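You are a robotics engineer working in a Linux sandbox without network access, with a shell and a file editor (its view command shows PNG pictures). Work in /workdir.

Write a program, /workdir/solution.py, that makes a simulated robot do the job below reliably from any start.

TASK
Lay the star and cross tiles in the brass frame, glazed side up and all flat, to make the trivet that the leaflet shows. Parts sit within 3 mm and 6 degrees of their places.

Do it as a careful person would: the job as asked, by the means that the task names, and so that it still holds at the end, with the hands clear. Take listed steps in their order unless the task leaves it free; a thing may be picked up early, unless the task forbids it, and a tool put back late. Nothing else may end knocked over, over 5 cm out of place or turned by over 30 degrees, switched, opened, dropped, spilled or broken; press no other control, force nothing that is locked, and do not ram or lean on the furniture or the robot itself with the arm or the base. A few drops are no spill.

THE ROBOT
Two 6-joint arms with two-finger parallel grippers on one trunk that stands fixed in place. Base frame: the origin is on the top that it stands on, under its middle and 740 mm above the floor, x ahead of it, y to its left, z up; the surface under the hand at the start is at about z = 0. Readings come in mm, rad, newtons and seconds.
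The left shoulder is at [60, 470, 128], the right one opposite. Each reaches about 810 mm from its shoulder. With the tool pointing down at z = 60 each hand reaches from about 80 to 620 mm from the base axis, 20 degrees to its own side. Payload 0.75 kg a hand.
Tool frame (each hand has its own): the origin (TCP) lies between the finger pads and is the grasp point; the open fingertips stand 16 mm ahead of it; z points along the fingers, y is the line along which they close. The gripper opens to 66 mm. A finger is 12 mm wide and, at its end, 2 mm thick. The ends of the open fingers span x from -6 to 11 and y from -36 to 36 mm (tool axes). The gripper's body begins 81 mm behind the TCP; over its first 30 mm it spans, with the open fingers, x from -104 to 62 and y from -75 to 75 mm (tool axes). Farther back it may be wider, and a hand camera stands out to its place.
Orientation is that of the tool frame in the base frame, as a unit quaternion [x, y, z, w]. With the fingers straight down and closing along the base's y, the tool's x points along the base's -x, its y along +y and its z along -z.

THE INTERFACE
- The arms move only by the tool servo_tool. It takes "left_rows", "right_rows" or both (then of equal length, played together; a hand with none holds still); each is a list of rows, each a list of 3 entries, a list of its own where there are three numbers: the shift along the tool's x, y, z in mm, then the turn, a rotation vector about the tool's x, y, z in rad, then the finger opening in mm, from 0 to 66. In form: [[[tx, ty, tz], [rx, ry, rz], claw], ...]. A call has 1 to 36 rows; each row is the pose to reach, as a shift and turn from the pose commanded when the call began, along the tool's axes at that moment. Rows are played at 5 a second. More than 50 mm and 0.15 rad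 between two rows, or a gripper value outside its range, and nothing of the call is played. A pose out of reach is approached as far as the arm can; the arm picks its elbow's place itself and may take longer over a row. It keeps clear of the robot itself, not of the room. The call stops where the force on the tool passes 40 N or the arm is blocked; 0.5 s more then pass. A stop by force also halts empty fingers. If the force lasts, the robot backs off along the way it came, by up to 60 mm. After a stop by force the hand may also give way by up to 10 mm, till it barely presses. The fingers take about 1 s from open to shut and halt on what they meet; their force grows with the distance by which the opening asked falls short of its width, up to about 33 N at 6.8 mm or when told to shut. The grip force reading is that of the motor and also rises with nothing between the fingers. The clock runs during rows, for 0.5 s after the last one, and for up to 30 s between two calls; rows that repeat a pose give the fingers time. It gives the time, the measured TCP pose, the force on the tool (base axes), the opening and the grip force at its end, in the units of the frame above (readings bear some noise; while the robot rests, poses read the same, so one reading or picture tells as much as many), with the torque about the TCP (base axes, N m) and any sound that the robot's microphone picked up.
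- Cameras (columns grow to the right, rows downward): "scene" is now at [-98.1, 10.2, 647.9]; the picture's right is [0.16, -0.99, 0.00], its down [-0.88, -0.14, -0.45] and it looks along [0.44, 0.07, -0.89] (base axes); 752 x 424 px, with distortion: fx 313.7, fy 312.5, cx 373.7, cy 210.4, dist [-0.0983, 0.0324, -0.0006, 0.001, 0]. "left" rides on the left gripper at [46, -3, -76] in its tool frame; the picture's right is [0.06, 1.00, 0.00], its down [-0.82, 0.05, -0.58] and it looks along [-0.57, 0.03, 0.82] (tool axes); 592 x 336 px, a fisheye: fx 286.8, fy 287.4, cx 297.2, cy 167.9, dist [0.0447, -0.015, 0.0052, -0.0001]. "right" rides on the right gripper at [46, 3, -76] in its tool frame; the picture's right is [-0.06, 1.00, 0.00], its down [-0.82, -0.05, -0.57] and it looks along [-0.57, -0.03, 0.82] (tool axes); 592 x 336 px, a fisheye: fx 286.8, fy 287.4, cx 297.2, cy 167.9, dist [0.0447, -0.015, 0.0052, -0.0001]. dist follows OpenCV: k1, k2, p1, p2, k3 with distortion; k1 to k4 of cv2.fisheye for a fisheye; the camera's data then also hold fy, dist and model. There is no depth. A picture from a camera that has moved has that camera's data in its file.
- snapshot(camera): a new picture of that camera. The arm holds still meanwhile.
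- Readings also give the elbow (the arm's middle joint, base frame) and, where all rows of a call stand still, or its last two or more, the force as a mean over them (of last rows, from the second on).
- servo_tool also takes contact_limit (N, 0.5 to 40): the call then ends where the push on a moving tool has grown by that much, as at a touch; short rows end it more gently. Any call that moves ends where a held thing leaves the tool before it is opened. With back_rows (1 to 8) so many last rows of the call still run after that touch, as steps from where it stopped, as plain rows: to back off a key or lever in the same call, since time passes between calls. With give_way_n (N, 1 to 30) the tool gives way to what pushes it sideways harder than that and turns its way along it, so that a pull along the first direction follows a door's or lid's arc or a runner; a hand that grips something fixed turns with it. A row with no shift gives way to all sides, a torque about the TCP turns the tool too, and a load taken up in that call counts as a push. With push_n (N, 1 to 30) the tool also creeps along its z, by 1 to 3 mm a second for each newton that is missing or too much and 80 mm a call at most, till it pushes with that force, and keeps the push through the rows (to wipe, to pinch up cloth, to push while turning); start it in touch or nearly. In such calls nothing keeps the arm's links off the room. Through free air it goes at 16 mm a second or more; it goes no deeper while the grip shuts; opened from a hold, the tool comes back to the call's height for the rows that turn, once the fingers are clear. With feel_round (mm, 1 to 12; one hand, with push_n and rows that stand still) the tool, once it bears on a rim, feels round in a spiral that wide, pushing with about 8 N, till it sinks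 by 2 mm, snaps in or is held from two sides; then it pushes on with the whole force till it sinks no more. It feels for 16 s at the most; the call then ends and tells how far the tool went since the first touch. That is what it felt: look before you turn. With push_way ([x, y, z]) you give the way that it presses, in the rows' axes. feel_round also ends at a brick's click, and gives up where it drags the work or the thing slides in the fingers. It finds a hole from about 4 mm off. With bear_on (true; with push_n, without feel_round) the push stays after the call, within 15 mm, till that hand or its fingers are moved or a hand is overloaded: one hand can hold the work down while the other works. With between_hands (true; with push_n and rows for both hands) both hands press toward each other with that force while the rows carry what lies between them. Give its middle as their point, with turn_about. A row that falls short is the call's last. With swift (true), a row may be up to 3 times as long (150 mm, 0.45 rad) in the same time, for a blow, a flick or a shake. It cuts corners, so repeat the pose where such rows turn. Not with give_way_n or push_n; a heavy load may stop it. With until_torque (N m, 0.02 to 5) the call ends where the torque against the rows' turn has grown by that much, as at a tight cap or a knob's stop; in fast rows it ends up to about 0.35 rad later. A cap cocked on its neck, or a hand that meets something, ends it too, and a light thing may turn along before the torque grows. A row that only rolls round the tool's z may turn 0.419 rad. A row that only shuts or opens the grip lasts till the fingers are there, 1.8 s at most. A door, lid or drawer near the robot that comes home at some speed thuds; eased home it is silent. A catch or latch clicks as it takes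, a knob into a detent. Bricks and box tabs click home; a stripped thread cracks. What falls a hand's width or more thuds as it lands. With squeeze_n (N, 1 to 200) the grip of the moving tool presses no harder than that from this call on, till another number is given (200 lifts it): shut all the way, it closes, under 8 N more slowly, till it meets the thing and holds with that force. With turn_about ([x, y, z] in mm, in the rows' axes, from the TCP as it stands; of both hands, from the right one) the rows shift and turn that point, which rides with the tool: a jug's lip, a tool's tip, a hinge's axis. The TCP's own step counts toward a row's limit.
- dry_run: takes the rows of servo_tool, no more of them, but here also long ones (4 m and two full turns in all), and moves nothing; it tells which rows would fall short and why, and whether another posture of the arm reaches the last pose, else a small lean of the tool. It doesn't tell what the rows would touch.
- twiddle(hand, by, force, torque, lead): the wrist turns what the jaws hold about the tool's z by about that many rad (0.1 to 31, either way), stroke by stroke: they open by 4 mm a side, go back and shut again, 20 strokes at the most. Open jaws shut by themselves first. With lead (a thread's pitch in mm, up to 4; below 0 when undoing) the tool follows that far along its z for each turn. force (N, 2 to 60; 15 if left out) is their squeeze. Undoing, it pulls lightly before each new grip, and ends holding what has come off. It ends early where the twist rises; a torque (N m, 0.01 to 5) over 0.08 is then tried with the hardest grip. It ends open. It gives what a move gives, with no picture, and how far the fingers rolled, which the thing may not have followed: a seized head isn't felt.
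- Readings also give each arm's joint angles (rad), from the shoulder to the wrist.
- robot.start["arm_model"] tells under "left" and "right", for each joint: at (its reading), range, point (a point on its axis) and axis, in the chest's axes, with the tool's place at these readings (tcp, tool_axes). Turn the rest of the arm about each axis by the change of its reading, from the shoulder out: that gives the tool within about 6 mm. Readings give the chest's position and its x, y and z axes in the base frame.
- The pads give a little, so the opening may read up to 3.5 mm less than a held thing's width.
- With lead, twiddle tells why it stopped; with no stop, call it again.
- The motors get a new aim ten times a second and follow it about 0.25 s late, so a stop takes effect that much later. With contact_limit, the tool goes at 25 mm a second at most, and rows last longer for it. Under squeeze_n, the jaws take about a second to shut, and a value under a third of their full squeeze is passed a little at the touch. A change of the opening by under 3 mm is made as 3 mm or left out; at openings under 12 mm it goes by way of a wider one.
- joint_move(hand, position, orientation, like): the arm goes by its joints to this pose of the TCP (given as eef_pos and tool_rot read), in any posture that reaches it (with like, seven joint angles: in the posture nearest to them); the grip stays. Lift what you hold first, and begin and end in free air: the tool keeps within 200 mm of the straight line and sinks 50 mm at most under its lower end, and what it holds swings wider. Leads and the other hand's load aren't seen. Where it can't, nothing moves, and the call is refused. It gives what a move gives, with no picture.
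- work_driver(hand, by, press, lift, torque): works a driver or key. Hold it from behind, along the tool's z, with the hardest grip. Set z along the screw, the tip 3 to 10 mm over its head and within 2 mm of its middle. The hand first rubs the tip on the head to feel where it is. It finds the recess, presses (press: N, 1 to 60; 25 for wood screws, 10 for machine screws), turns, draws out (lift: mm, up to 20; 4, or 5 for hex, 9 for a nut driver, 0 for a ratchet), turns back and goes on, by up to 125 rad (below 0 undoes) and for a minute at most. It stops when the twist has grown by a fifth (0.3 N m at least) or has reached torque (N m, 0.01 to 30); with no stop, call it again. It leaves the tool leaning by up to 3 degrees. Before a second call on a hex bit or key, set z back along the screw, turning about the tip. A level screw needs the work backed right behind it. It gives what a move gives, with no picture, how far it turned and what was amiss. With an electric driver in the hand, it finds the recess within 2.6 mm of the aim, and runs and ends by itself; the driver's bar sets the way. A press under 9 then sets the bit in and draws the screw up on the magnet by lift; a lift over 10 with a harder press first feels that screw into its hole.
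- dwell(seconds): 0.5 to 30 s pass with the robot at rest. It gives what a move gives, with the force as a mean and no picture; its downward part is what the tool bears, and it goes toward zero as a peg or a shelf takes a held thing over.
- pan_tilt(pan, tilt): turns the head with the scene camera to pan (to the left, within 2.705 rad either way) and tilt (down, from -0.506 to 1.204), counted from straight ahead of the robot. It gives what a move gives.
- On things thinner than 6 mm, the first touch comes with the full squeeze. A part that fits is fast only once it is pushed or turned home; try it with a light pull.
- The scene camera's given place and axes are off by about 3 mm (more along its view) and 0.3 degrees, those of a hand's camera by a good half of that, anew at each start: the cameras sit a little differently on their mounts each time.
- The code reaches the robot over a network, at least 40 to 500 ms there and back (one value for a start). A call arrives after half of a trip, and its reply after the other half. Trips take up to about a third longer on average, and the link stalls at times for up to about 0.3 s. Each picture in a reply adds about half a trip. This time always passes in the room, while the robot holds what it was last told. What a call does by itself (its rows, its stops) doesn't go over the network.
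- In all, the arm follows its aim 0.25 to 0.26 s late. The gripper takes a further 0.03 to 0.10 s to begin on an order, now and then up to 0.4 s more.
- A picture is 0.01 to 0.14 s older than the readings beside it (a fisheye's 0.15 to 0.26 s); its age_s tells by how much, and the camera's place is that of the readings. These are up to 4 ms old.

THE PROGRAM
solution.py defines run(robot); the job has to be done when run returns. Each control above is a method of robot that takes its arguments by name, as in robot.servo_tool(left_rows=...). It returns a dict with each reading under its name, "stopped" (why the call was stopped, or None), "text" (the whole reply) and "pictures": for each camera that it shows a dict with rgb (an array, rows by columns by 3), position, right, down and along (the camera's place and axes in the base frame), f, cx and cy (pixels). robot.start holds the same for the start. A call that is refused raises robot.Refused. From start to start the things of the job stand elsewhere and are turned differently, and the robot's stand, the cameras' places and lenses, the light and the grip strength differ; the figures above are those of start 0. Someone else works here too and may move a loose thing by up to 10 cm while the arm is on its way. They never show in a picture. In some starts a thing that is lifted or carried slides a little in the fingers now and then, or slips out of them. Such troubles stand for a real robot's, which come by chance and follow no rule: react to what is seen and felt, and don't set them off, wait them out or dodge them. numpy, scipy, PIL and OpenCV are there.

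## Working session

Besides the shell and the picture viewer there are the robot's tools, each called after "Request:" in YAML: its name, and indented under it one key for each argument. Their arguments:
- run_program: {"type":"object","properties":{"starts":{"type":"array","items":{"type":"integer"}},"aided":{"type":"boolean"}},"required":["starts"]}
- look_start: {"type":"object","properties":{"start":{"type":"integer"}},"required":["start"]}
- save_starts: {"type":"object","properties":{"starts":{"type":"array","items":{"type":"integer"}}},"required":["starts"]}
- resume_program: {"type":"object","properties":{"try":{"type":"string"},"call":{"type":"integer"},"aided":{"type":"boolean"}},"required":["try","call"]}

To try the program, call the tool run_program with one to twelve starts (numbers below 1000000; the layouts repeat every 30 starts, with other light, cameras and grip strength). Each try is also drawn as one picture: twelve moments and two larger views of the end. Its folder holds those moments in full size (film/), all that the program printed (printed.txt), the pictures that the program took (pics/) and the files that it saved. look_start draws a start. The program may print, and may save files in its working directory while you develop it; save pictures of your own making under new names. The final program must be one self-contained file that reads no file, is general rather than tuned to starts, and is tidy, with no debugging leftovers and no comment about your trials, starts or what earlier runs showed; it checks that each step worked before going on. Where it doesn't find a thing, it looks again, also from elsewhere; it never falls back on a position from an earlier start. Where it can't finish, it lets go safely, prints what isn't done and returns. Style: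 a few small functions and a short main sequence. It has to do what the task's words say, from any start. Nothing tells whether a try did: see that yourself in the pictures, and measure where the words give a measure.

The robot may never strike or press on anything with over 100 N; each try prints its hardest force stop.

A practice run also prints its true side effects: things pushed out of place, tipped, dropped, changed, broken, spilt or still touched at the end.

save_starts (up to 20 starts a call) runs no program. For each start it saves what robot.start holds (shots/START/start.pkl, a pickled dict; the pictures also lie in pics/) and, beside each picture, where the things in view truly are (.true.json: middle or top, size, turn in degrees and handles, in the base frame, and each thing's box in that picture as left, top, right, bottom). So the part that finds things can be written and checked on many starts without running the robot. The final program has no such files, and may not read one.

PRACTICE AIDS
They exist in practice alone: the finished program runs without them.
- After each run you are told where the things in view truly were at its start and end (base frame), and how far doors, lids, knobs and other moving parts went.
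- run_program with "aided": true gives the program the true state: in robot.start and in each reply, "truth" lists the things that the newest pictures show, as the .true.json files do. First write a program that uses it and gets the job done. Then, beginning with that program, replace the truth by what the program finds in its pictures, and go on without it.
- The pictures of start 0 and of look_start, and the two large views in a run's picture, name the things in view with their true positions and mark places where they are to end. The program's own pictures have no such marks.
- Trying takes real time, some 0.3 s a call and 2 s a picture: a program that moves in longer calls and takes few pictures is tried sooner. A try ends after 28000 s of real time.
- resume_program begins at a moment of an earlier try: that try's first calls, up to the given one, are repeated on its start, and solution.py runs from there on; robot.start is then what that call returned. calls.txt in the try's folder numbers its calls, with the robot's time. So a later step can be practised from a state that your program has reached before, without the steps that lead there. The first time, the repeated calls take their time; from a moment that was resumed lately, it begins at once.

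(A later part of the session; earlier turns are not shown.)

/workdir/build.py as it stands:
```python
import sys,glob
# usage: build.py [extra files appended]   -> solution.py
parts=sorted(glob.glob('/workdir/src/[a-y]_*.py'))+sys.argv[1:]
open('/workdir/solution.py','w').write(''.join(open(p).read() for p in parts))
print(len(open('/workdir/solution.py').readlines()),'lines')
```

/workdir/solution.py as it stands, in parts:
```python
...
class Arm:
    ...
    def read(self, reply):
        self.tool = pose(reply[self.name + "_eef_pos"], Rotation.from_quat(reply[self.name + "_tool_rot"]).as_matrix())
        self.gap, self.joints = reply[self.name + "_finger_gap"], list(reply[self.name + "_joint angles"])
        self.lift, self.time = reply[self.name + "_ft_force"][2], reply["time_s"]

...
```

```bash
cd /workdir && sed -n 1,290p src/g_job.py
```

```text
# ---------------------------------------------------------------- getting about and looking

SIDES = (0, 0), (110, 15), (-110, 15)           # how far round a thing each further look goes, and how it slants


class Target:
    """A goal for a hand that comes down on it, kept in sight of the hand's camera.

    The hand leans a little, unknown to its readings, so the goal seems to drift as it nears; that is allowed for."""

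    def __init__(self, arm, sight, up):
        self.arm, self.sight, self.up = arm, sight, up
        self.goal, self.clear = sight(13)
        self.here, self.seen = tip(arm.tool), tip(self.goal)
        self.sunk, self.drift = 4.0, np.zeros(3)

    def renew(self, span):
        goal, self.clear = self.sight(span)
        here, seen = tip(self.arm.tool), tip(goal)
        sunk, drift = (self.here - here) @ self.up, np.cross(self.up, np.cross(seen - self.seen, self.up))
        if sunk > 5 and np.linalg.norm(drift) < 1 + 0.14 * sunk:
            self.sunk, self.drift = self.sunk + sunk, self.drift + drift
        self.here, self.seen = here, seen
        self.goal = pose(self.drift / self.sunk * ((here - seen) @ self.up)) @ goal

    def miss(self):
        """How far the hand is beside the goal (mm, with its turn counted in), and how far above it."""
        off = tip(self.arm.tool) - tip(self.goal)
        return max(np.linalg.norm(np.cross(off, self.up)), angle(inv(self.goal) @ self.arm.tool) / 2), off @ self.up


class Eyes(Scene):
    """Brings the cameras where they are needed, and keeps the scene up to date."""

    def __init__(self, robot):
        super().__init__()
        self.robot, self.arms = robot, [Arm(robot, "left"), Arm(robot, "right")]
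        self.places, self.bound_for = [], None
        self.hints, self.blanks = [], []        # spots where a tile should be, and those that had none
        self.unchecked = []                     # filled places that want a look

    def move(self, arm, tool):
        if tip(arm.tool)[2] < CRUISE - 15:
            arm.glide(cruising(backed(arm.tool, 15)))
        arm.regain_aim()
        for stop in self.route(arm, tool) if self.table else [tool]:
            arm.glide(stop)
            arm.regain_aim()

    def park(self, arms):
        for arm in arms:
            if distance(arm.tool, arm.home) > 30:
                self.move(arm, arm.home)

    def travel(self, arm, tool):
        """Brings a hand to a pose over the work, with the other one out of the way."""
        self.bound_for = tool
        self.park(other for other in self.arms if other is not arm)
        self.move(arm, tool)

    def overview(self):
        for pan in (0.0, 0.2, -0.2):
            self.robot.pan_tilt(pan=pan, tilt=1.0)
            with contextlib.suppress(Setback):
                return Table(View(self.robot.snapshot(camera="scene")["pictures"]["scene"]))
        raise Setback("the frame and the leaflet aren't to be seen")

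    def survey(self):
        """Looks at the table from the head, and forgets the tiles that aren't where they were."""
        self.park(self.arms)
        table = self.overview()
        frame = table.frame
        if self.frame is None:
            self.places = pattern(frame, table.leaflet)
        else:
            frame = frame @ turn(Z, 90 * round((heading(self.frame) - heading(frame)) / 90))
            if distance(frame, self.frame) > 5 or angle(inv(frame) @ self.frame) > 3:
                for arm in self.arms:
                    arm.frame = None
        self.hints += [piece.middle() for piece in self.loose if on_frame(frame, piece, -10)]
        self.loose = [piece for piece in self.loose if not on_frame(frame, piece, -10)
                      and table.trace(piece) > 0.3 * self.table.trace(piece) - 5]
        self.table, self.frame = table, frame
        for piece in self.loose + self.in_frame(frame):
            table.explain(piece)

    def identify(self, spot, first_side):
        """The tile at a spot that isn't known yet, seen from more sides unless it clearly lies glaze up."""
        views, pieces, arms, piece, sure = [], [], self.arms, None, 0
        for around, slant in SIDES:
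            arm, tool = self.viewpoint(dict.fromkeys(arms, spot), 70, first_side + around, slant)
            if arm is not None:
                self.travel(arm, tool)
                known = [other for other in self.loose + self.in_frame(self.frame_for(arm))
                         if np.linalg.norm(other.middle() - spot) < 80]
                views, arms = views + [without(arm.look(), known)], [arm]
                pieces += candidates(views[-1], spot, known=known)
                piece, sure = recognise(views, pieces) if pieces else (None, 0)
                if sure > 0.6 and (tilt(piece.pose) < 40 or len(views) > 1):
                    break
        return arms[0], piece if sure > 0.41 else None

    def missing(self):
        wanted = collections.Counter(place.kind for place in self.places if place not in self.laid)
        return wanted - collections.Counter(piece.kind for piece in self.loose + self.strays)

    def search(self):
        """Looks from near by at the likeliest spot for a tile that is missing."""
        spot = self.hints.pop() if self.hints else self.table.next_spot(self.blanks)
        arm, piece = self.identify(spot, 55 * sum(np.linalg.norm(spot - blank) < 25 for blank in self.blanks))
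        if piece is None or on_frame(self.frame, piece, 0) and piece.kind not in self.missing():
            self.blanks.append(spot)
            return self.survey()
        self.table.explain(piece)
        if not (on_frame(self.frame, piece, 20) and self.adopt(arm, piece)):
            self.loose.append(piece)

    def adopt(self, arm, piece):
        """Tells whether a tile in the hand's sight is in the frame; it counts as laid if it is about where it belongs."""
        view = covered(arm.look(), piece.slices())
        self.see_frame(arm, view, 13, self.unchecked)
        if not on_frame(arm.frame, piece, 0):
            return False
        piece = piece.moved(inv(arm.frame))
        place = next((place for place in self.places if place.kind is piece.kind and place not in self.laid
                      and distance(place.pose, piece.pose) < 12 and tilt(piece.pose) < 40), None)
        if place is None:
            self.strays.append(piece)
        else:
            self.laid[place] = piece
            self.see_laid(arm, arm.look(), place)
        return True

    def see_frame(self, arm, view, span, doubtful=()):
        """Measures the frame, also by the tiles in it that aren't in doubt."""
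        frame = self.frame_for(arm)
        hiding = [piece.moved(frame) for piece in self.strays] + ([arm.held.moved(arm.tool)] if arm.held else [])
        view = covered(view, [cut for piece in hiding for cut in piece.slices()])
        shape = trivet(view, frame, self.laid.values(), [self.laid[place] for place in self.laid if place not in doubtful])
        arm.frame, sure = relocate(view, shape, frame, span)
        if sure < (0.6 if span > 5 else 0.4):
            arm.frame, sure = relocate(view, shape, frame, 42)
        if sure < 0.4:
            arm.frame = None
            raise Setback("the frame isn't where it was")

    def mislay(self, piece):
        """Counts a loose tile as missing, to be looked for first where it was."""
        self.loose.remove(piece)
        self.hints.append(piece.middle())

    def see_piece(self, arm, piece, span):
        """Measures a tile that is to be taken; one that seems to lean may in truth lie flat."""
        view, starts = arm.look(), [piece.pose, piece.levelled()] if 8 < tilt(piece.pose) < 50 else [piece.pose]
        piece.pose, sure = max((relocate(view, piece.kind, T, span) for T in starts),
                               key=lambda found: merit(view, piece.kind, found[0]))
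        if sure < 0.37:
            raise Setback(f"the {piece.kind.name} tile isn't where it was")

    def see_held(self, arm, view):
        """Measures the tile in the fingers, and tells whether it is there."""
        held = arm.held
        T, sure = relocate(view, held.kind, arm.tool @ held.pose, 3, (2, 2, 2, 0.05, 0.05, 0.05))
        for piece in candidates(view, apply(arm.tool, held.middle()), [held.kind], 16) if sure < 0.5 else ():
            other, surer = relocate(view, held.kind, min(alike(piece), key=lambda at: angle(inv(at) @ T)), 0)
            if surer > sure and merit(view, held.kind, other) > merit(view, held.kind, T) and angle(inv(other) @ T) < 120:
                T, sure = other, surer
        if sure > 0.33:
            held.pose = inv(arm.tool) @ T
        return sure > 0.33

    def see_laid(self, arm, view, place):
        """Measures a laid tile, as lying flat unless the picture says otherwise, and tells whether it is there."""
        piece = self.laid[place]
        level = shift(*piece.pose[:2, 3], THICK / 2) @ turn(Z, heading(piece.pose))
        T, sure = relocate(view, piece.kind.face, arm.frame @ level, 7.5, (4, 4, 0.3, 0.003, 0.003, 0.1))
        other, surer = relocate(view, piece.kind.face, arm.frame @ piece.pose, 5)
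        T, other = inv(arm.frame) @ T, inv(arm.frame) @ other
        if other[2, 3] > THICK / 2 and surer > sure + (0.15 if tilt(other) < 8 else 0.03):
            T, sure = other, surer
        if sure > 0.5:
            piece.pose = T
        return sure > 0.5

    def inspect(self, arm, span):
        """Measures the unchecked tiles that the hand's camera sees well."""
        view = arm.look()
        self.see_frame(arm, view, span, self.unchecked)
        for place in list(self.unchecked):
            face, T = place.kind.face, arm.frame @ place.pose
            clear = len(Outline(view, face, T).edges) > 0.6 * len(face.edges) and distance(view.place, T) < 190
            if clear and self.see_laid(arm, view, place):
                self.unchecked.remove(place)

    def overlook(self, arms):
        """Lets one of these arms see the whole frame."""
        arm, tool = self.frame_view(arms, 0 * Z, 110)
        if arm is None:
            raise Setback("the frame is out of reach")
        self.travel(arm, tool)
        self.inspect(arm, 13)

    def point_at(self, arms, point, *side, touching=()):
        """Points a hand at a point in the frame, after a look at the whole if need be; gives its arm and pose."""
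        arm, tool = self.frame_view(arms, point, NEAR, *side, touching=touching)
        if arm is not None and arm.frame is None:
            self.overlook([arm])
            arm, tool = self.frame_view([arm], point, NEAR, *side, touching=touching)
        if arm is None:
            raise Setback("a part of the frame is out of reach")
        self.travel(arm, tool)
        return arm, tool

    def look_into(self, arms, point, *side):
        if self.frame_view(arms, point, NEAR, *side)[0]:
            self.inspect(self.point_at(arms, point, *side)[0], 13)

    def check(self, place):
        """Looks for a laid tile from several sides, and counts it as missing if it isn't there."""
        for side in SIDES:
            self.look_into(self.arms, self.laid[place].middle(), *side)
            if place not in self.unchecked:
                return
        self.unchecked.remove(place)
        self.hints.append(apply(self.frame, self.laid.pop(place).middle()))


# ---------------------------------------------------------------- handling tiles

PATIENCE = 7200                 # the seconds after which the robot gives up


class Job(Eyes):
    def __init__(self, robot):
        super().__init__(robot)
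        self.nudges, self.upset = collections.Counter(), True
        self.shifting = False                   # whether the frame is being brought into reach

    def lower(self, arm, sight, leeway, up=Z):
        """Comes straight down on a goal from a height that is clear, and again from above while the hand is off.

        sight(span) looks, and gives the goal and that height."""
        target = Target(arm, sight, up)
        for attempt in range(7):
            for extra in (14, 0):
                arm.glide(pose((target.clear + extra) * up) @ target.goal)
                target.renew(5)
            beside, over = target.miss()
            if beside < leeway + attempt / 6:
                arm.glide(pose(-over * up) @ arm.tool)
                target.renew(3)
                beside, over = target.miss()
                if beside < leeway + 0.4 + attempt / 6 and abs(over) < 1.3 + attempt / 6:
                    return
                if attempt and over > 4.5 and arm.lift > 11:
                    raise Setback("something is in the hand's way")
        raise Setback("the hand doesn't come to rest where it should")

    def take(self, grip):
        arm, piece = grip.arm, grip.piece

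        def sight(span):
            self.see_piece(arm, piece, span)
            goal = piece.pose @ grip.tool
            top = apply(piece.pose, piece.kind.corners)[:, 2].max()
            return goal, top + 6 - tip(goal)[2]

        self.travel(arm, cruising(backed(piece.pose @ grip.tool, 25)))
        self.mislay(piece)
        arm.grip(grip.opening)
        closing = (piece.pose @ grip.tool)[:3, 1]
        self.lower(arm, sight, 2, unit(Z - closing[2] * closing) if abs(closing[2]) > 0.1 else Z)
        arm.grip(0)
        widest = grip.width + 2.5 + 8 * np.sin(np.radians(tilt(grip.tool)))     # leaning fingers need more room
        if not (grip.width - 4 if grip.cost < DETOUR else 4) < arm.gap < widest:
            arm.grip(grip.opening)
            raise Setback(f"the fingers didn't close on the {piece.kind.name} tile as they should")
        arm.held = piece.moved(inv(arm.tool))
        arm.glide(cruising(arm.tool))
        if arm.gap < 4 or not self.see_held(arm, arm.look()):
            raise Setback(f"the {piece.kind.name} tile didn't come up well")
        self.hints.clear()

    def release_height(self, arm, seated, opening):
        """How far over its seat a tile is when the fingers are as low as they can go with room to open."""
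        points = np.vstack([finger_points(gap) for gap in np.linspace(arm.gap, opening, 3)])
        return next((height for height in np.arange(0.5, 12, 0.5)
                     if self.finger_room(apply(above(seated, height), points), arm.frame) > 1), None)
```

```bash
cd /workdir && sed -n 291,560p src/g_job.py
```

```text
    def lay(self, grip, place):
        arm, seat = grip.arm, self.aim_for(place) @ self.placing(grip, place)[1]
        openings = [arm.gap + 5] + [grip.opening] * (place.kind.folds == 1)     # the first guides the tile's fall

        def seating():
            if angle(grip.tool @ arm.held.pose) > 25:
                raise Setback(f"the {place.kind.name} tile has turned in the fingers")
            return arm.frame @ seat @ inv(arm.held.pose)

        def sight(span):
            view = arm.look()
            if not self.see_held(arm, view):
                raise Setback(f"the {place.kind.name} tile has slipped")
            self.see_frame(arm, view, span)
            seated = seating()
            height = self.release_height(arm, seated, openings[-1])
            if height is None or not arm.reaches(seated):
                raise Setback(f"there is no room to lay the {place.kind.name} tile")
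            return seated @ pose(height * arm.held.pose[:3, 2]), max(11, THICK + 3 - height)

        self.travel(arm, cruising(backed(seating(), 25)))
        self.unchecked = list(self.laid) if place is self.places[-1] else self.neighbours(place)
        self.lower(arm, sight, 1.1)
        arm.held, self.laid[place], self.nudges[place] = None, Piece(place.kind, seat), 0
        self.unchecked.append(place)
        for opening in openings:
            arm.grip(opening)
        arm.glide(above(arm.tool, 35))
        arm.grip(OPEN)
        self.inspect(arm, 5)

    def set_down(self, arm, tool):
        """Rests the held tile on the table, lets go, and pushes it over if it stands between the fingers."""
        self.travel(arm, cruising(above(tool, 50)))
        self.see_held(arm, arm.look())
        tool = above(tool, -apply(tool @ arm.held.pose, arm.held.kind.corners)[:, 2].min())
        arm.glide(above(tool, 8))
        arm.touch_down()
        piece, upright = arm.held.moved(arm.tool), abs(arm.held.pose[1, 2]) > 0.7
        arm.held = None
        self.hints.append(piece.middle() * (1, 1, 0) + 10 * Z)
        arm.grip(OPEN if upright else min(OPEN, arm.gap + 16))
        if upright:
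            self.topple(arm, piece)
        arm.glide(backed(arm.tool, 25))
        arm.grip(OPEN)

    def topple(self, arm, piece):
        """Pushes a standing tile over onto its back, with a finger that rises as the glazed face does."""
        for ahead in (14, 3):
            T, sure = relocate(arm.look(), piece.kind, piece.pose, 5)
            piece.pose = T if sure > 0.37 else piece.pose
            front, heights = unit(piece.pose[:3, 2] * (1, 1, 0)), apply(piece.pose, piece.kind.corners)[:, 2]
            best = np.r_[piece.middle()[:2], heights.min() + max(15, 0.52 * np.ptp(heights))]
            spot = min(apply(piece.pose, piece.kind.pushable), key=lambda point: np.linalg.norm((point - best) * (1, 1, 10)))
            start = pose(spot + (ahead - OPEN / 2) * front - tip(arm.tool)) @ arm.tool
            arm.glide(start)
        for on in (16, 30):
            arm.glide(pose(6 * Z - on * front) @ start)
        self.hints[-1] -= 15 * front

    def put_aside(self, grips, placers=()):
        """Takes a tile to bare cloth by the best of these grips, and tells whether there was a way."""
        grips = sorted(grips, key=lambda grip: grip.cost + stance(in_hand(grip))[0])[:3]
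        ways = [(*self.free_spot(grip.arm, in_hand(grip), grip.piece.middle(), self.table, placers), grip) for grip in grips]
        cost, tool, grip = min([(np.inf, None, None)] + ways, key=first)
        if cost < np.inf:
            self.take(grip)
            self.set_down(grip.arm, tool)
        return cost < np.inf

    def rehandle(self, piece, place=None):
        """Sets a tile down anew, to get it glaze up or into reach; where it is hemmed in, a neighbour instead."""
        self.survey()
        if piece not in self.loose:
            return
        placers = [grip for arm in self.arms for grip in self.placers(arm, piece, place)] if place else ()
        near = sorted((other for other in self.loose if distance(other.pose, piece.pose) < 100),
                      key=lambda other: distance(other.pose, piece.pose))
        if not any(self.put_aside(self.grips(self.arms, other), placers if other is piece else ()) for other in near):
            self.mislay(piece)
            raise Setback(f"there is no way to take the {piece.kind.name} tile")

    def pick_off(self):
        """Takes a stray tile off the frame; where it is hemmed in, its nearest neighbour goes first."""
        self.survey()
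        stray, self.unchecked = self.strays[-1], list(self.laid)
        for arm in sorted(self.arms, key=lambda arm: np.linalg.norm(apply(self.frame, stray.middle()) - arm.shoulder)):
            self.look_into([arm], stray.middle())
            piece = self.strays.pop().moved(self.frame_for(arm))
            self.loose.append(piece)
            if self.put_aside(self.grips([arm], piece)):
                self.unchecked = list(self.laid)
                return
            self.loose.remove(piece)
            self.strays.append(stray)
        self.strays.insert(0, self.strays.pop())
        if len(self.strays) == 1 and self.laid:
            self.strays.append(self.laid.pop(min(self.laid, key=lambda place: distance(place.pose, stray.pose))))
        raise Setback(f"there is no way to take the {stray.kind.name} tile")

    def nudge(self, place):
        """Slides a laid tile home with the shut fingertips: in a corner tile's notch if that is free, else on its face."""
        piece = self.laid[place]
        arm, tool = self.point_at(self.arms, piece.middle(), touching=[0 * Z])
        notch = place.kind is CORNER and tilt(piece.pose) < 4 and all(other.kind is EDGE for other in self.neighbours(place))

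        def way():
            return (place.pose[:3, 3] - piece.pose[:3, 3]) * (1, 1, 0)

        def sight(span):
            view = arm.look()
            self.see_frame(arm, view, span, [place])
            self.see_laid(arm, view, place)
            return pose(apply(arm.frame @ piece.pose, spot) + 2 * Z - tip(tool)) @ tool, 11

        spots = [np.array([16, 16, -4])] if notch else piece.kind.pushable
        spot = min(spots, key=lambda spot: np.linalg.norm(spot + 7 * unit(way()) @ piece.pose[:3, :3]))
        sight(13)
        if place not in self.astray():
            return
        arm.grip(0)
        self.unchecked = self.neighbours(place) + [place]
        self.lower(arm, sight, 2)
        if notch:
            way_in = (apply(arm.frame, place.pose[:3, 3]) - tip(arm.tool)) * (1, 1, 0)
            arm.push(way_in + 2 * (self.nudges[place] - 1) * unit(way_in))
            arm.push(-0.6 * way_in)
        else:
            arm.push(-4 * Z)
            for _ in range(12):
                slipped = np.linalg.norm((tip(sight(3)[0]) - tip(arm.tool))[:2]) > 5
                if slipped or np.linalg.norm(way()) < 1.2 and tilt(piece.pose) < 4:
                    break
                arm.push(2 * arm.frame[:3, :3] @ unit(way()))
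        arm.glide(above(arm.tool, 35))
        arm.grip(OPEN)
        self.inspect(arm, 5)

    def astray(self):
        """The filled places whose tiles don't lie flat and well within the tolerance."""
        return [place for place in self.laid
                if np.linalg.norm(self.offset(place)[:3, 3]) > 2.4 or angle(self.offset(place)) > 3.9]

    def mend(self, place):
        """Slides a tile home; one that lies far off or won't go counts as a stray, if the fingers can get at it."""
        self.nudges[place] += 1
        off, piece = self.offset(place), self.laid.pop(place)
        hopeless = self.nudges[place] > 3 or np.linalg.norm(off[:2, 3]) > 8 or abs(heading(off)) > 12
        if hopeless and any(any(self.grips([arm], piece.moved(self.frame_for(arm)))) for arm in self.arms):
            self.strays.append(piece)
        else:
            self.laid[place] = piece
            self.nudge(place)

    def draw_frame(self, arm, way):
        """Draws the frame a short way with the shut fingertips in its leading corner, till they begin to climb."""
        spot, touching = self.hook(way)
        _, tool = self.point_at([arm], spot, touching=touching)

        def sight(span):
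            self.see_frame(arm, arm.look(), span)
            return pose(apply(arm.frame, spot) - tip(tool)) @ tool, THICK

        arm.grip(0)
        self.lower(arm, sight, 3)
        arm.push(-11 * Z)
        tiled = any(np.linalg.norm(piece.middle() - spot) < 30 for piece in self.laid.values())
        goal, floor = apply(arm.frame, spot * (1.35 if tiled else 1.6)) + way, tip(arm.tool)[2]
        for _ in range(10):
            rest = (goal - tip(arm.tool)) @ unit(way)
            if rest < 2 or tip(arm.tool)[2] > floor + 6:
                break
            arm.push(min(12, rest + 2) * unit(way))
        arm.push(-15 * unit(way))
        self.start_afresh()

    def lay_next(self):
        empty = [place for place in self.places if place not in self.laid]
        plan = self.plan(self.arms, [place for place in empty if place.kind is empty[0].kind])
        self.shifting, (_, place, piece, grip) = self.shifting or self.cramped(self.arms, plan), plan[0]
        blind = [arm for arm in self.arms if arm.frame is None and (self.shifting or grip and grip.arm is arm)]
        if blind:
            return self.overlook(blind)
        outer = [place for place in empty if place.kind.folds == 1]
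        draw = self.shifting and self.next_draw(self.arms, self.best_slide(self.arms, outer))
        self.shifting = bool(draw)
        if draw:
            self.draw_frame(*draw)
        elif grip is None:
            self.rehandle(piece, place)
        else:
            self.take(grip)
            self.lay(grip, place)

    def free_hands(self):
        """Sets down what a hand still holds, or notes where it was lost."""
        for arm in self.arms:
            if arm.held:
                arm.grip(0)
                if arm.gap < 4:
                    self.hints.append(tip(arm.tool) * (1, 1, 0) + 13 * Z)
                    arm.held, self.unchecked = None, list(self.laid)
                else:
                    self.move(arm, cruising(arm.tool))
                    tool = self.free_spot(arm, arm.held, tip(arm.tool), self.overview())[1]
                    if tool is None:
                        raise Setback("there is no room to set a tile down")
                    self.set_down(arm, tool)
            self.move(arm, cruising(arm.tool))
            arm.grip(OPEN)

    def step(self):
        """Does what is most pressing, and tells whether there was anything."""
        askew = [piece for piece in self.loose if tilt(piece.pose) > 50]
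        if self.upset:
            self.free_hands()
            self.survey()
            self.upset = False
        elif self.missing():
            self.search()
        elif self.strays:
            self.pick_off()
        elif self.unchecked:
            self.check(self.unchecked[0])
        elif self.astray():
            self.mend(self.astray()[0])
        elif len(self.laid) == len(self.places):
            return False
        elif askew:
            self.rehandle(askew[0])
        else:
            self.lay_next()
        return True

    def start_afresh(self):
        self.bound_for, self.upset = None, True
        for arm in self.arms:
            arm.frame = None

    def note_setback(self):
        self.failures += [] if self.bound_for is None else [self.bound_for]
        self.start_afresh()

    def undone(self):
        faults = {"not laid": [place for place in self.places if place not in self.laid], "not seated well": self.astray(),
                  "not checked": self.unchecked, "lying on the frame": self.strays}
        counts = collections.Counter(f"{piece.kind.name} {fault}" for fault, pieces in faults.items() for piece in pieces)
        return [f"{count} x {fault}" for fault, count in counts.items()] if self.places else ["the frame wasn't found"]


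def run(robot):
    job, setbacks = Job(robot), collections.Counter()
    mishaps = Setback, robot.Refused, ValueError, IndexError, cv2.error     # the last three: pictures that make no sense
    for _ in range(200):
        try:
            if job.arms[0].time > PATIENCE or not job.step():
                break
        except mishaps as setback:
            setbacks[str(setback)] += 1
            job.note_setback()
    try:
        job.free_hands()
        job.park(job.arms)
    except mishaps as setback:
        print("The hands may not be clear:", setback)
    for setback, count in setbacks.items():
        print(f"Looked again {count} x because {setback}.")
    print("Not done: " + "; ".join(job.undone()) if job.undone() else "The trivet is laid.")
```

```bash
cd /workdir && cat exp/force.py exp/drop.py && sed -n 1,200p exp/trace.py | head -120
```

```text
# ---- experiment: prefer the high upright grips and the cross's arm grips
HOLDS[CROSS] = [h[:4] + (h[4] + (8 if h[3] > 30 else 0),) for h in HOLDS[CROSS]]
_upright = upright_grips
def upright_grips(piece):
    for tool, width, cost in _upright(piece): yield tool, width, cost - 8 * (tip(tool)[:2].max() > 11)

# ---- experiment: lose tiles over the frame
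CAP = 4500
_lay = Job.lay
DROPS = {}
def lay_dropping(self, grip, place):
    arm = grip.arm
    if "at" not in DROPS:
        rng = np.random.default_rng(int(abs(self.robot.start["left_eef_pos"][0] * 1000 + self.robot.start["right_eef_pos"][1] * 77)))
        DROPS.update(rng=rng, at=[] if self.table.leaflet[0, 0] < 0 else [int(rng.integers(2, 7)), int(rng.integers(7, 10)), int(rng.integers(10, 13))])
    if len(self.laid) in DROPS["at"]:
        DROPS["at"].remove(len(self.laid)); rng = DROPS["rng"]
        seat = self.aim_for(place) @ self.placing(grip, place)[1]
        tool = arm.frame @ seat @ inv(arm.held.pose)
        self.travel(arm, cruising(backed(tool, 25)))
        low = rng.random() < 0.35
        if low: arm.glide(above(tool, 24))
        else: arm.glide(shift(*rng.normal(size=2) * 14) @ arm.tool)
        say("DROP", place.kind.name, self.places.index(place), "low" if low else "high", tip(arm.tool))
        arm.grip(min(OPEN, arm.gap + 12))
        raise Setback("test drop")
    return _lay(self, grip, place)
Job.lay = lay_dropping
def inframe(): 
    F = next((t for t in TRACE["truth"] or [] if "frame" in t["name"]), None)
    return F and [(t["name"][:7], [round(v) for v in t["centre"]]) for t in TRACE["truth"] if "tile" in t["name"] and np.hypot(*np.subtract(t["centre"], F["centre"])[:2]) < 150 and abs(t["centre"][2] - 16) > 1.5]
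wrapf(Eyes, "survey", lambda r, p, dt, j: j.table.leaflet[0, 0] > 0 and say("  ODD", inframe()))


# ---- development only
import pickle, time, traceback
np.set_printoptions(precision=1, suppress=True, linewidth=200)
TRACE = dict(n=0, t=0.0, calls=0, truth=None, events=[])
def say(*a): print("%4.0f c%d p%d" % (TRACE["t"], TRACE["calls"], TRACE["n"]), *a, file=TRACE.setdefault("f", open("trace.txt", "a")), flush=True)
CAP = 2300
class TimeUp(Exception): pass
class Spy:
    def __init__(self, robot): self.r = robot; self.start = robot.start; self.Refused = robot.Refused
    def __getattr__(self, name):
        def call(**k):
            if TRACE["t"] > CAP: raise TimeUp()
            r = getattr(self.r, name)(**k); TRACE["calls"] += 1
            TRACE["t"] = r.get("time_s", TRACE["t"]); TRACE["last"] = r if "time_s" in r else TRACE.get("last")
            if name == "snapshot": TRACE["n"] += 1; TRACE["truth"] = r.get("truth")
            if r.get("stopped"): say("STOPPED", r["stopped"])
            return r
        return call
def brief(T): return "%s h%.1f t%.1f" % (T[:3, 3], heading(T), tilt(T))
def six(T): return "%s %s" % (T[:3, 3], np.degrees(rotvec(T)))
def wrapf(owner, name, after=None, before=None):
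    old = owner[name] if isinstance(owner, dict) else getattr(owner, name)
    def new(*a, **k):
        pre = before(*a, **k) if before else None
        t = time.process_time(); r = old(*a, **k)
        if after: after(r, pre, time.process_time() - t, *a, **k)
        return r
    if isinstance(owner, dict): owner[name] = new
    else: setattr(owner, name, new)
def shape_name(s): return getattr(s, "name", None) or next((k.name + " face" for k in TILES if k.face is s), "frame")
def on_reloc(r, pre, dt, view, shape, T, span, *a, **k):
    say("  reloc", shape_name(shape), "share %.2f len %d" % (r[1], support(view, shape, r[0])[1]), "moved", r[0][:3, 3] - T[:3, 3], np.degrees(rotvec(r[0] @ inv(T))), "%.1fs" % dt)
    TRACE["events"].append(dict(kind="reloc", n=TRACE["n"], shape=shape_name(shape), T0=T, T=r[0], share=r[1], place=view.place, clear=np.packbits(view.clear), truth=TRACE["truth"], trivet=TRACE.get("trivet")))
def on_recog(r, pre, dt, views, *a, **k):
    say("  recog", len(views), TRACE["spot"], r[0] and (r[0].kind.name, r[0].middle(), round(tilt(r[0].pose))), "share %.2f %.1fs" % (r[1], dt))
    if r[0]: TRACE["events"].append(dict(kind="recog", n=TRACE["n"], shape=r[0].kind.name, T=r[0].pose, share=r[1], place=views[-1].place, clear=np.packbits(views[-1].clear), truth=TRACE["truth"]))
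def on_glide(r, pre, dt, arm, T):
    say("  glide", arm.name[0], "%.0f" % distance(pre, T), "to", tip(T), "err", tip(arm.tool) - tip(T), np.degrees(rotvec(arm.tool @ inv(T))), "F", np.array(TRACE["last"][arm.name + "_ft_force"]))
    TRACE["events"].append(dict(kind="glide", n=TRACE["n"], arm=arm.name, start=pre, T=T, tool=arm.tool, aim=arm.aim))
wrapf(globals(), "relocate", on_reloc)
wrapf(globals(), "recognise", on_recog)
wrapf(Target, "miss", lambda r, p, dt, t: say("  miss", np.array(r), "release", TRACE.get("release"), "drift", 100 * t.drift / t.sunk))
wrapf(globals(), "trivet", None, lambda v, f, laid, trusted: TRACE.update(trivet=[[(q.kind.name, q.pose) for q in L] for L in (laid, trusted)]))
wrapf(Eyes, "identify", None, lambda j, spot, side: TRACE.update(spot=spot))
wrapf(Eyes, "check", None, lambda j, p: say("CHECK", j.places.index(p)))
wrapf(Eyes, "adopt", lambda r, p, dt, j, a, q: say("ADOPT", r, "strays", len(j.strays)))
wrapf(Arm, "glide", on_glide, lambda arm, T: arm.tool)
wrapf(Arm, "grip", lambda r, p, dt, arm, o: say("  grip", o, "gap", arm.gap, "force", TRACE["last"][arm.name + "_grasp_force"]))
wrapf(Eyes, "survey", lambda r, p, dt, j: say("SURVEY frame", brief(j.frame), "leaflet", brief(j.table.leaflet), "loose", len(j.loose), "%.1fs" % dt))
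wrapf(Job, "take", None, lambda j, g: say("TAKE", g.arm.name, g.piece.kind.name, g.piece.middle(), "tilt %.0f" % tilt(g.piece.pose), "lean %.0f" % (180 - tilt(g.tool)), "w", g.width, "open", g.opening, "cost %.1f" % g.cost))
wrapf(Job, "lay", None, lambda j, g, p: say("LAY", j.places.index(p), "held off", six(g.tool @ g.arm.held.pose)))
wrapf(Job, "set_down", None, lambda j, arm, T: say("SET DOWN", tip(T), "lean %.0f" % (180 - tilt(T)), "tile tilt %.0f" % tilt(T @ arm.held.pose)))
wrapf(Job, "pick_off", None, lambda j: say("PICK OFF", [(q.kind.name, brief(q.pose)) for q in j.strays]))
wrapf(Job, "topple", None, lambda *a: say("TOPPLE"))
wrapf(Job, "nudge", None, lambda j, p: say("NUDGE", j.places.index(p), six(j.offset(p))))
wrapf(Job, "release_height", lambda r, *a: TRACE.update(release=r))
wrapf(Job, "free_spot", lambda r, p, dt, *a: say("  free spot %.1f %.1fs" % (r[0], dt)))
wrapf(Eyes, "see_laid", lambda r, p, dt, j, arm, view, place: say("  seat", j.places.index(place), r, six(j.offset(place))))
wrapf(Arm, "push", lambda r, p, dt, arm, by: say("  push", by, "moved", tip(arm.tool) - p, "F", np.array(TRACE["last"][arm.name + "_ft_force"])), lambda arm, by: tip(arm.tool))
wrapf(Job, "undone", lambda r, p, dt, j: say("FINAL", " ".join("%.1f" % np.linalg.norm(j.offset(q)[:3, 3]) for q in j.places if q in j.laid)))
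def others(): return [(t["name"][:5], [round(v) for v in t["centre"][:2]], round(t["yaw"])) for t in TRACE["truth"] or [] if any(w in t["name"] for w in ("frame", "leaflet", "board"))]
wrapf(Eyes, "survey", lambda r, p, dt, j: j.table.leaflet[0, 0] < 0 and say("  TRUE", others()))
wrapf(Job, "draw_frame", None, lambda j, arm, way: say("DRAW", arm.name, way))
wrapf(Scene, "best_slide", lambda r, p, dt, j, arms, empty: say("SLIDE", r, "unease %.0f -> %.0f" % (j.unease(arms, empty), j.unease(arms, empty, r)), [j.frame_for(a)[:2, 3].round().tolist() for a in arms], "%.0fs" % dt))
wrapf(Scene, "plan", lambda r, p, dt, j, *a: say("  PLAN", [(round(c), j.places.index(q), g and g.arm.name[0]) for c, q, _, g in r]))
_init = Setback.__init__
Setback.__init__ = lambda self, text: (say("SETBACK", text), Exception.__init__(self, text))[1]
_step = Job.step
def step_logged(self):
    try: return _step(self)
    except (Setback, TimeUp): raise
    except Exception: say("BUG", traceback.format_exc()); raise
Job.step = step_logged
_run = run
def run(robot):
    try:
        _run(Spy(robot))
    except TimeUp:
        say("TIME UP"); print("TIME UP")
    except Exception:
        say("CRASH", traceback.format_exc()); print("CRASH", traceback.format_exc().splitlines()[-1])
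    finally:
        pickle.dump(TRACE["events"], open("events.pkl", "wb"))
```

```bash
cd /workdir && python3 build.py exp/trace.py exp/drop.py exp/force.py && python3 -c "import ast;ast.parse(open('solution.py').read())"
```

```text
1835 lines
```

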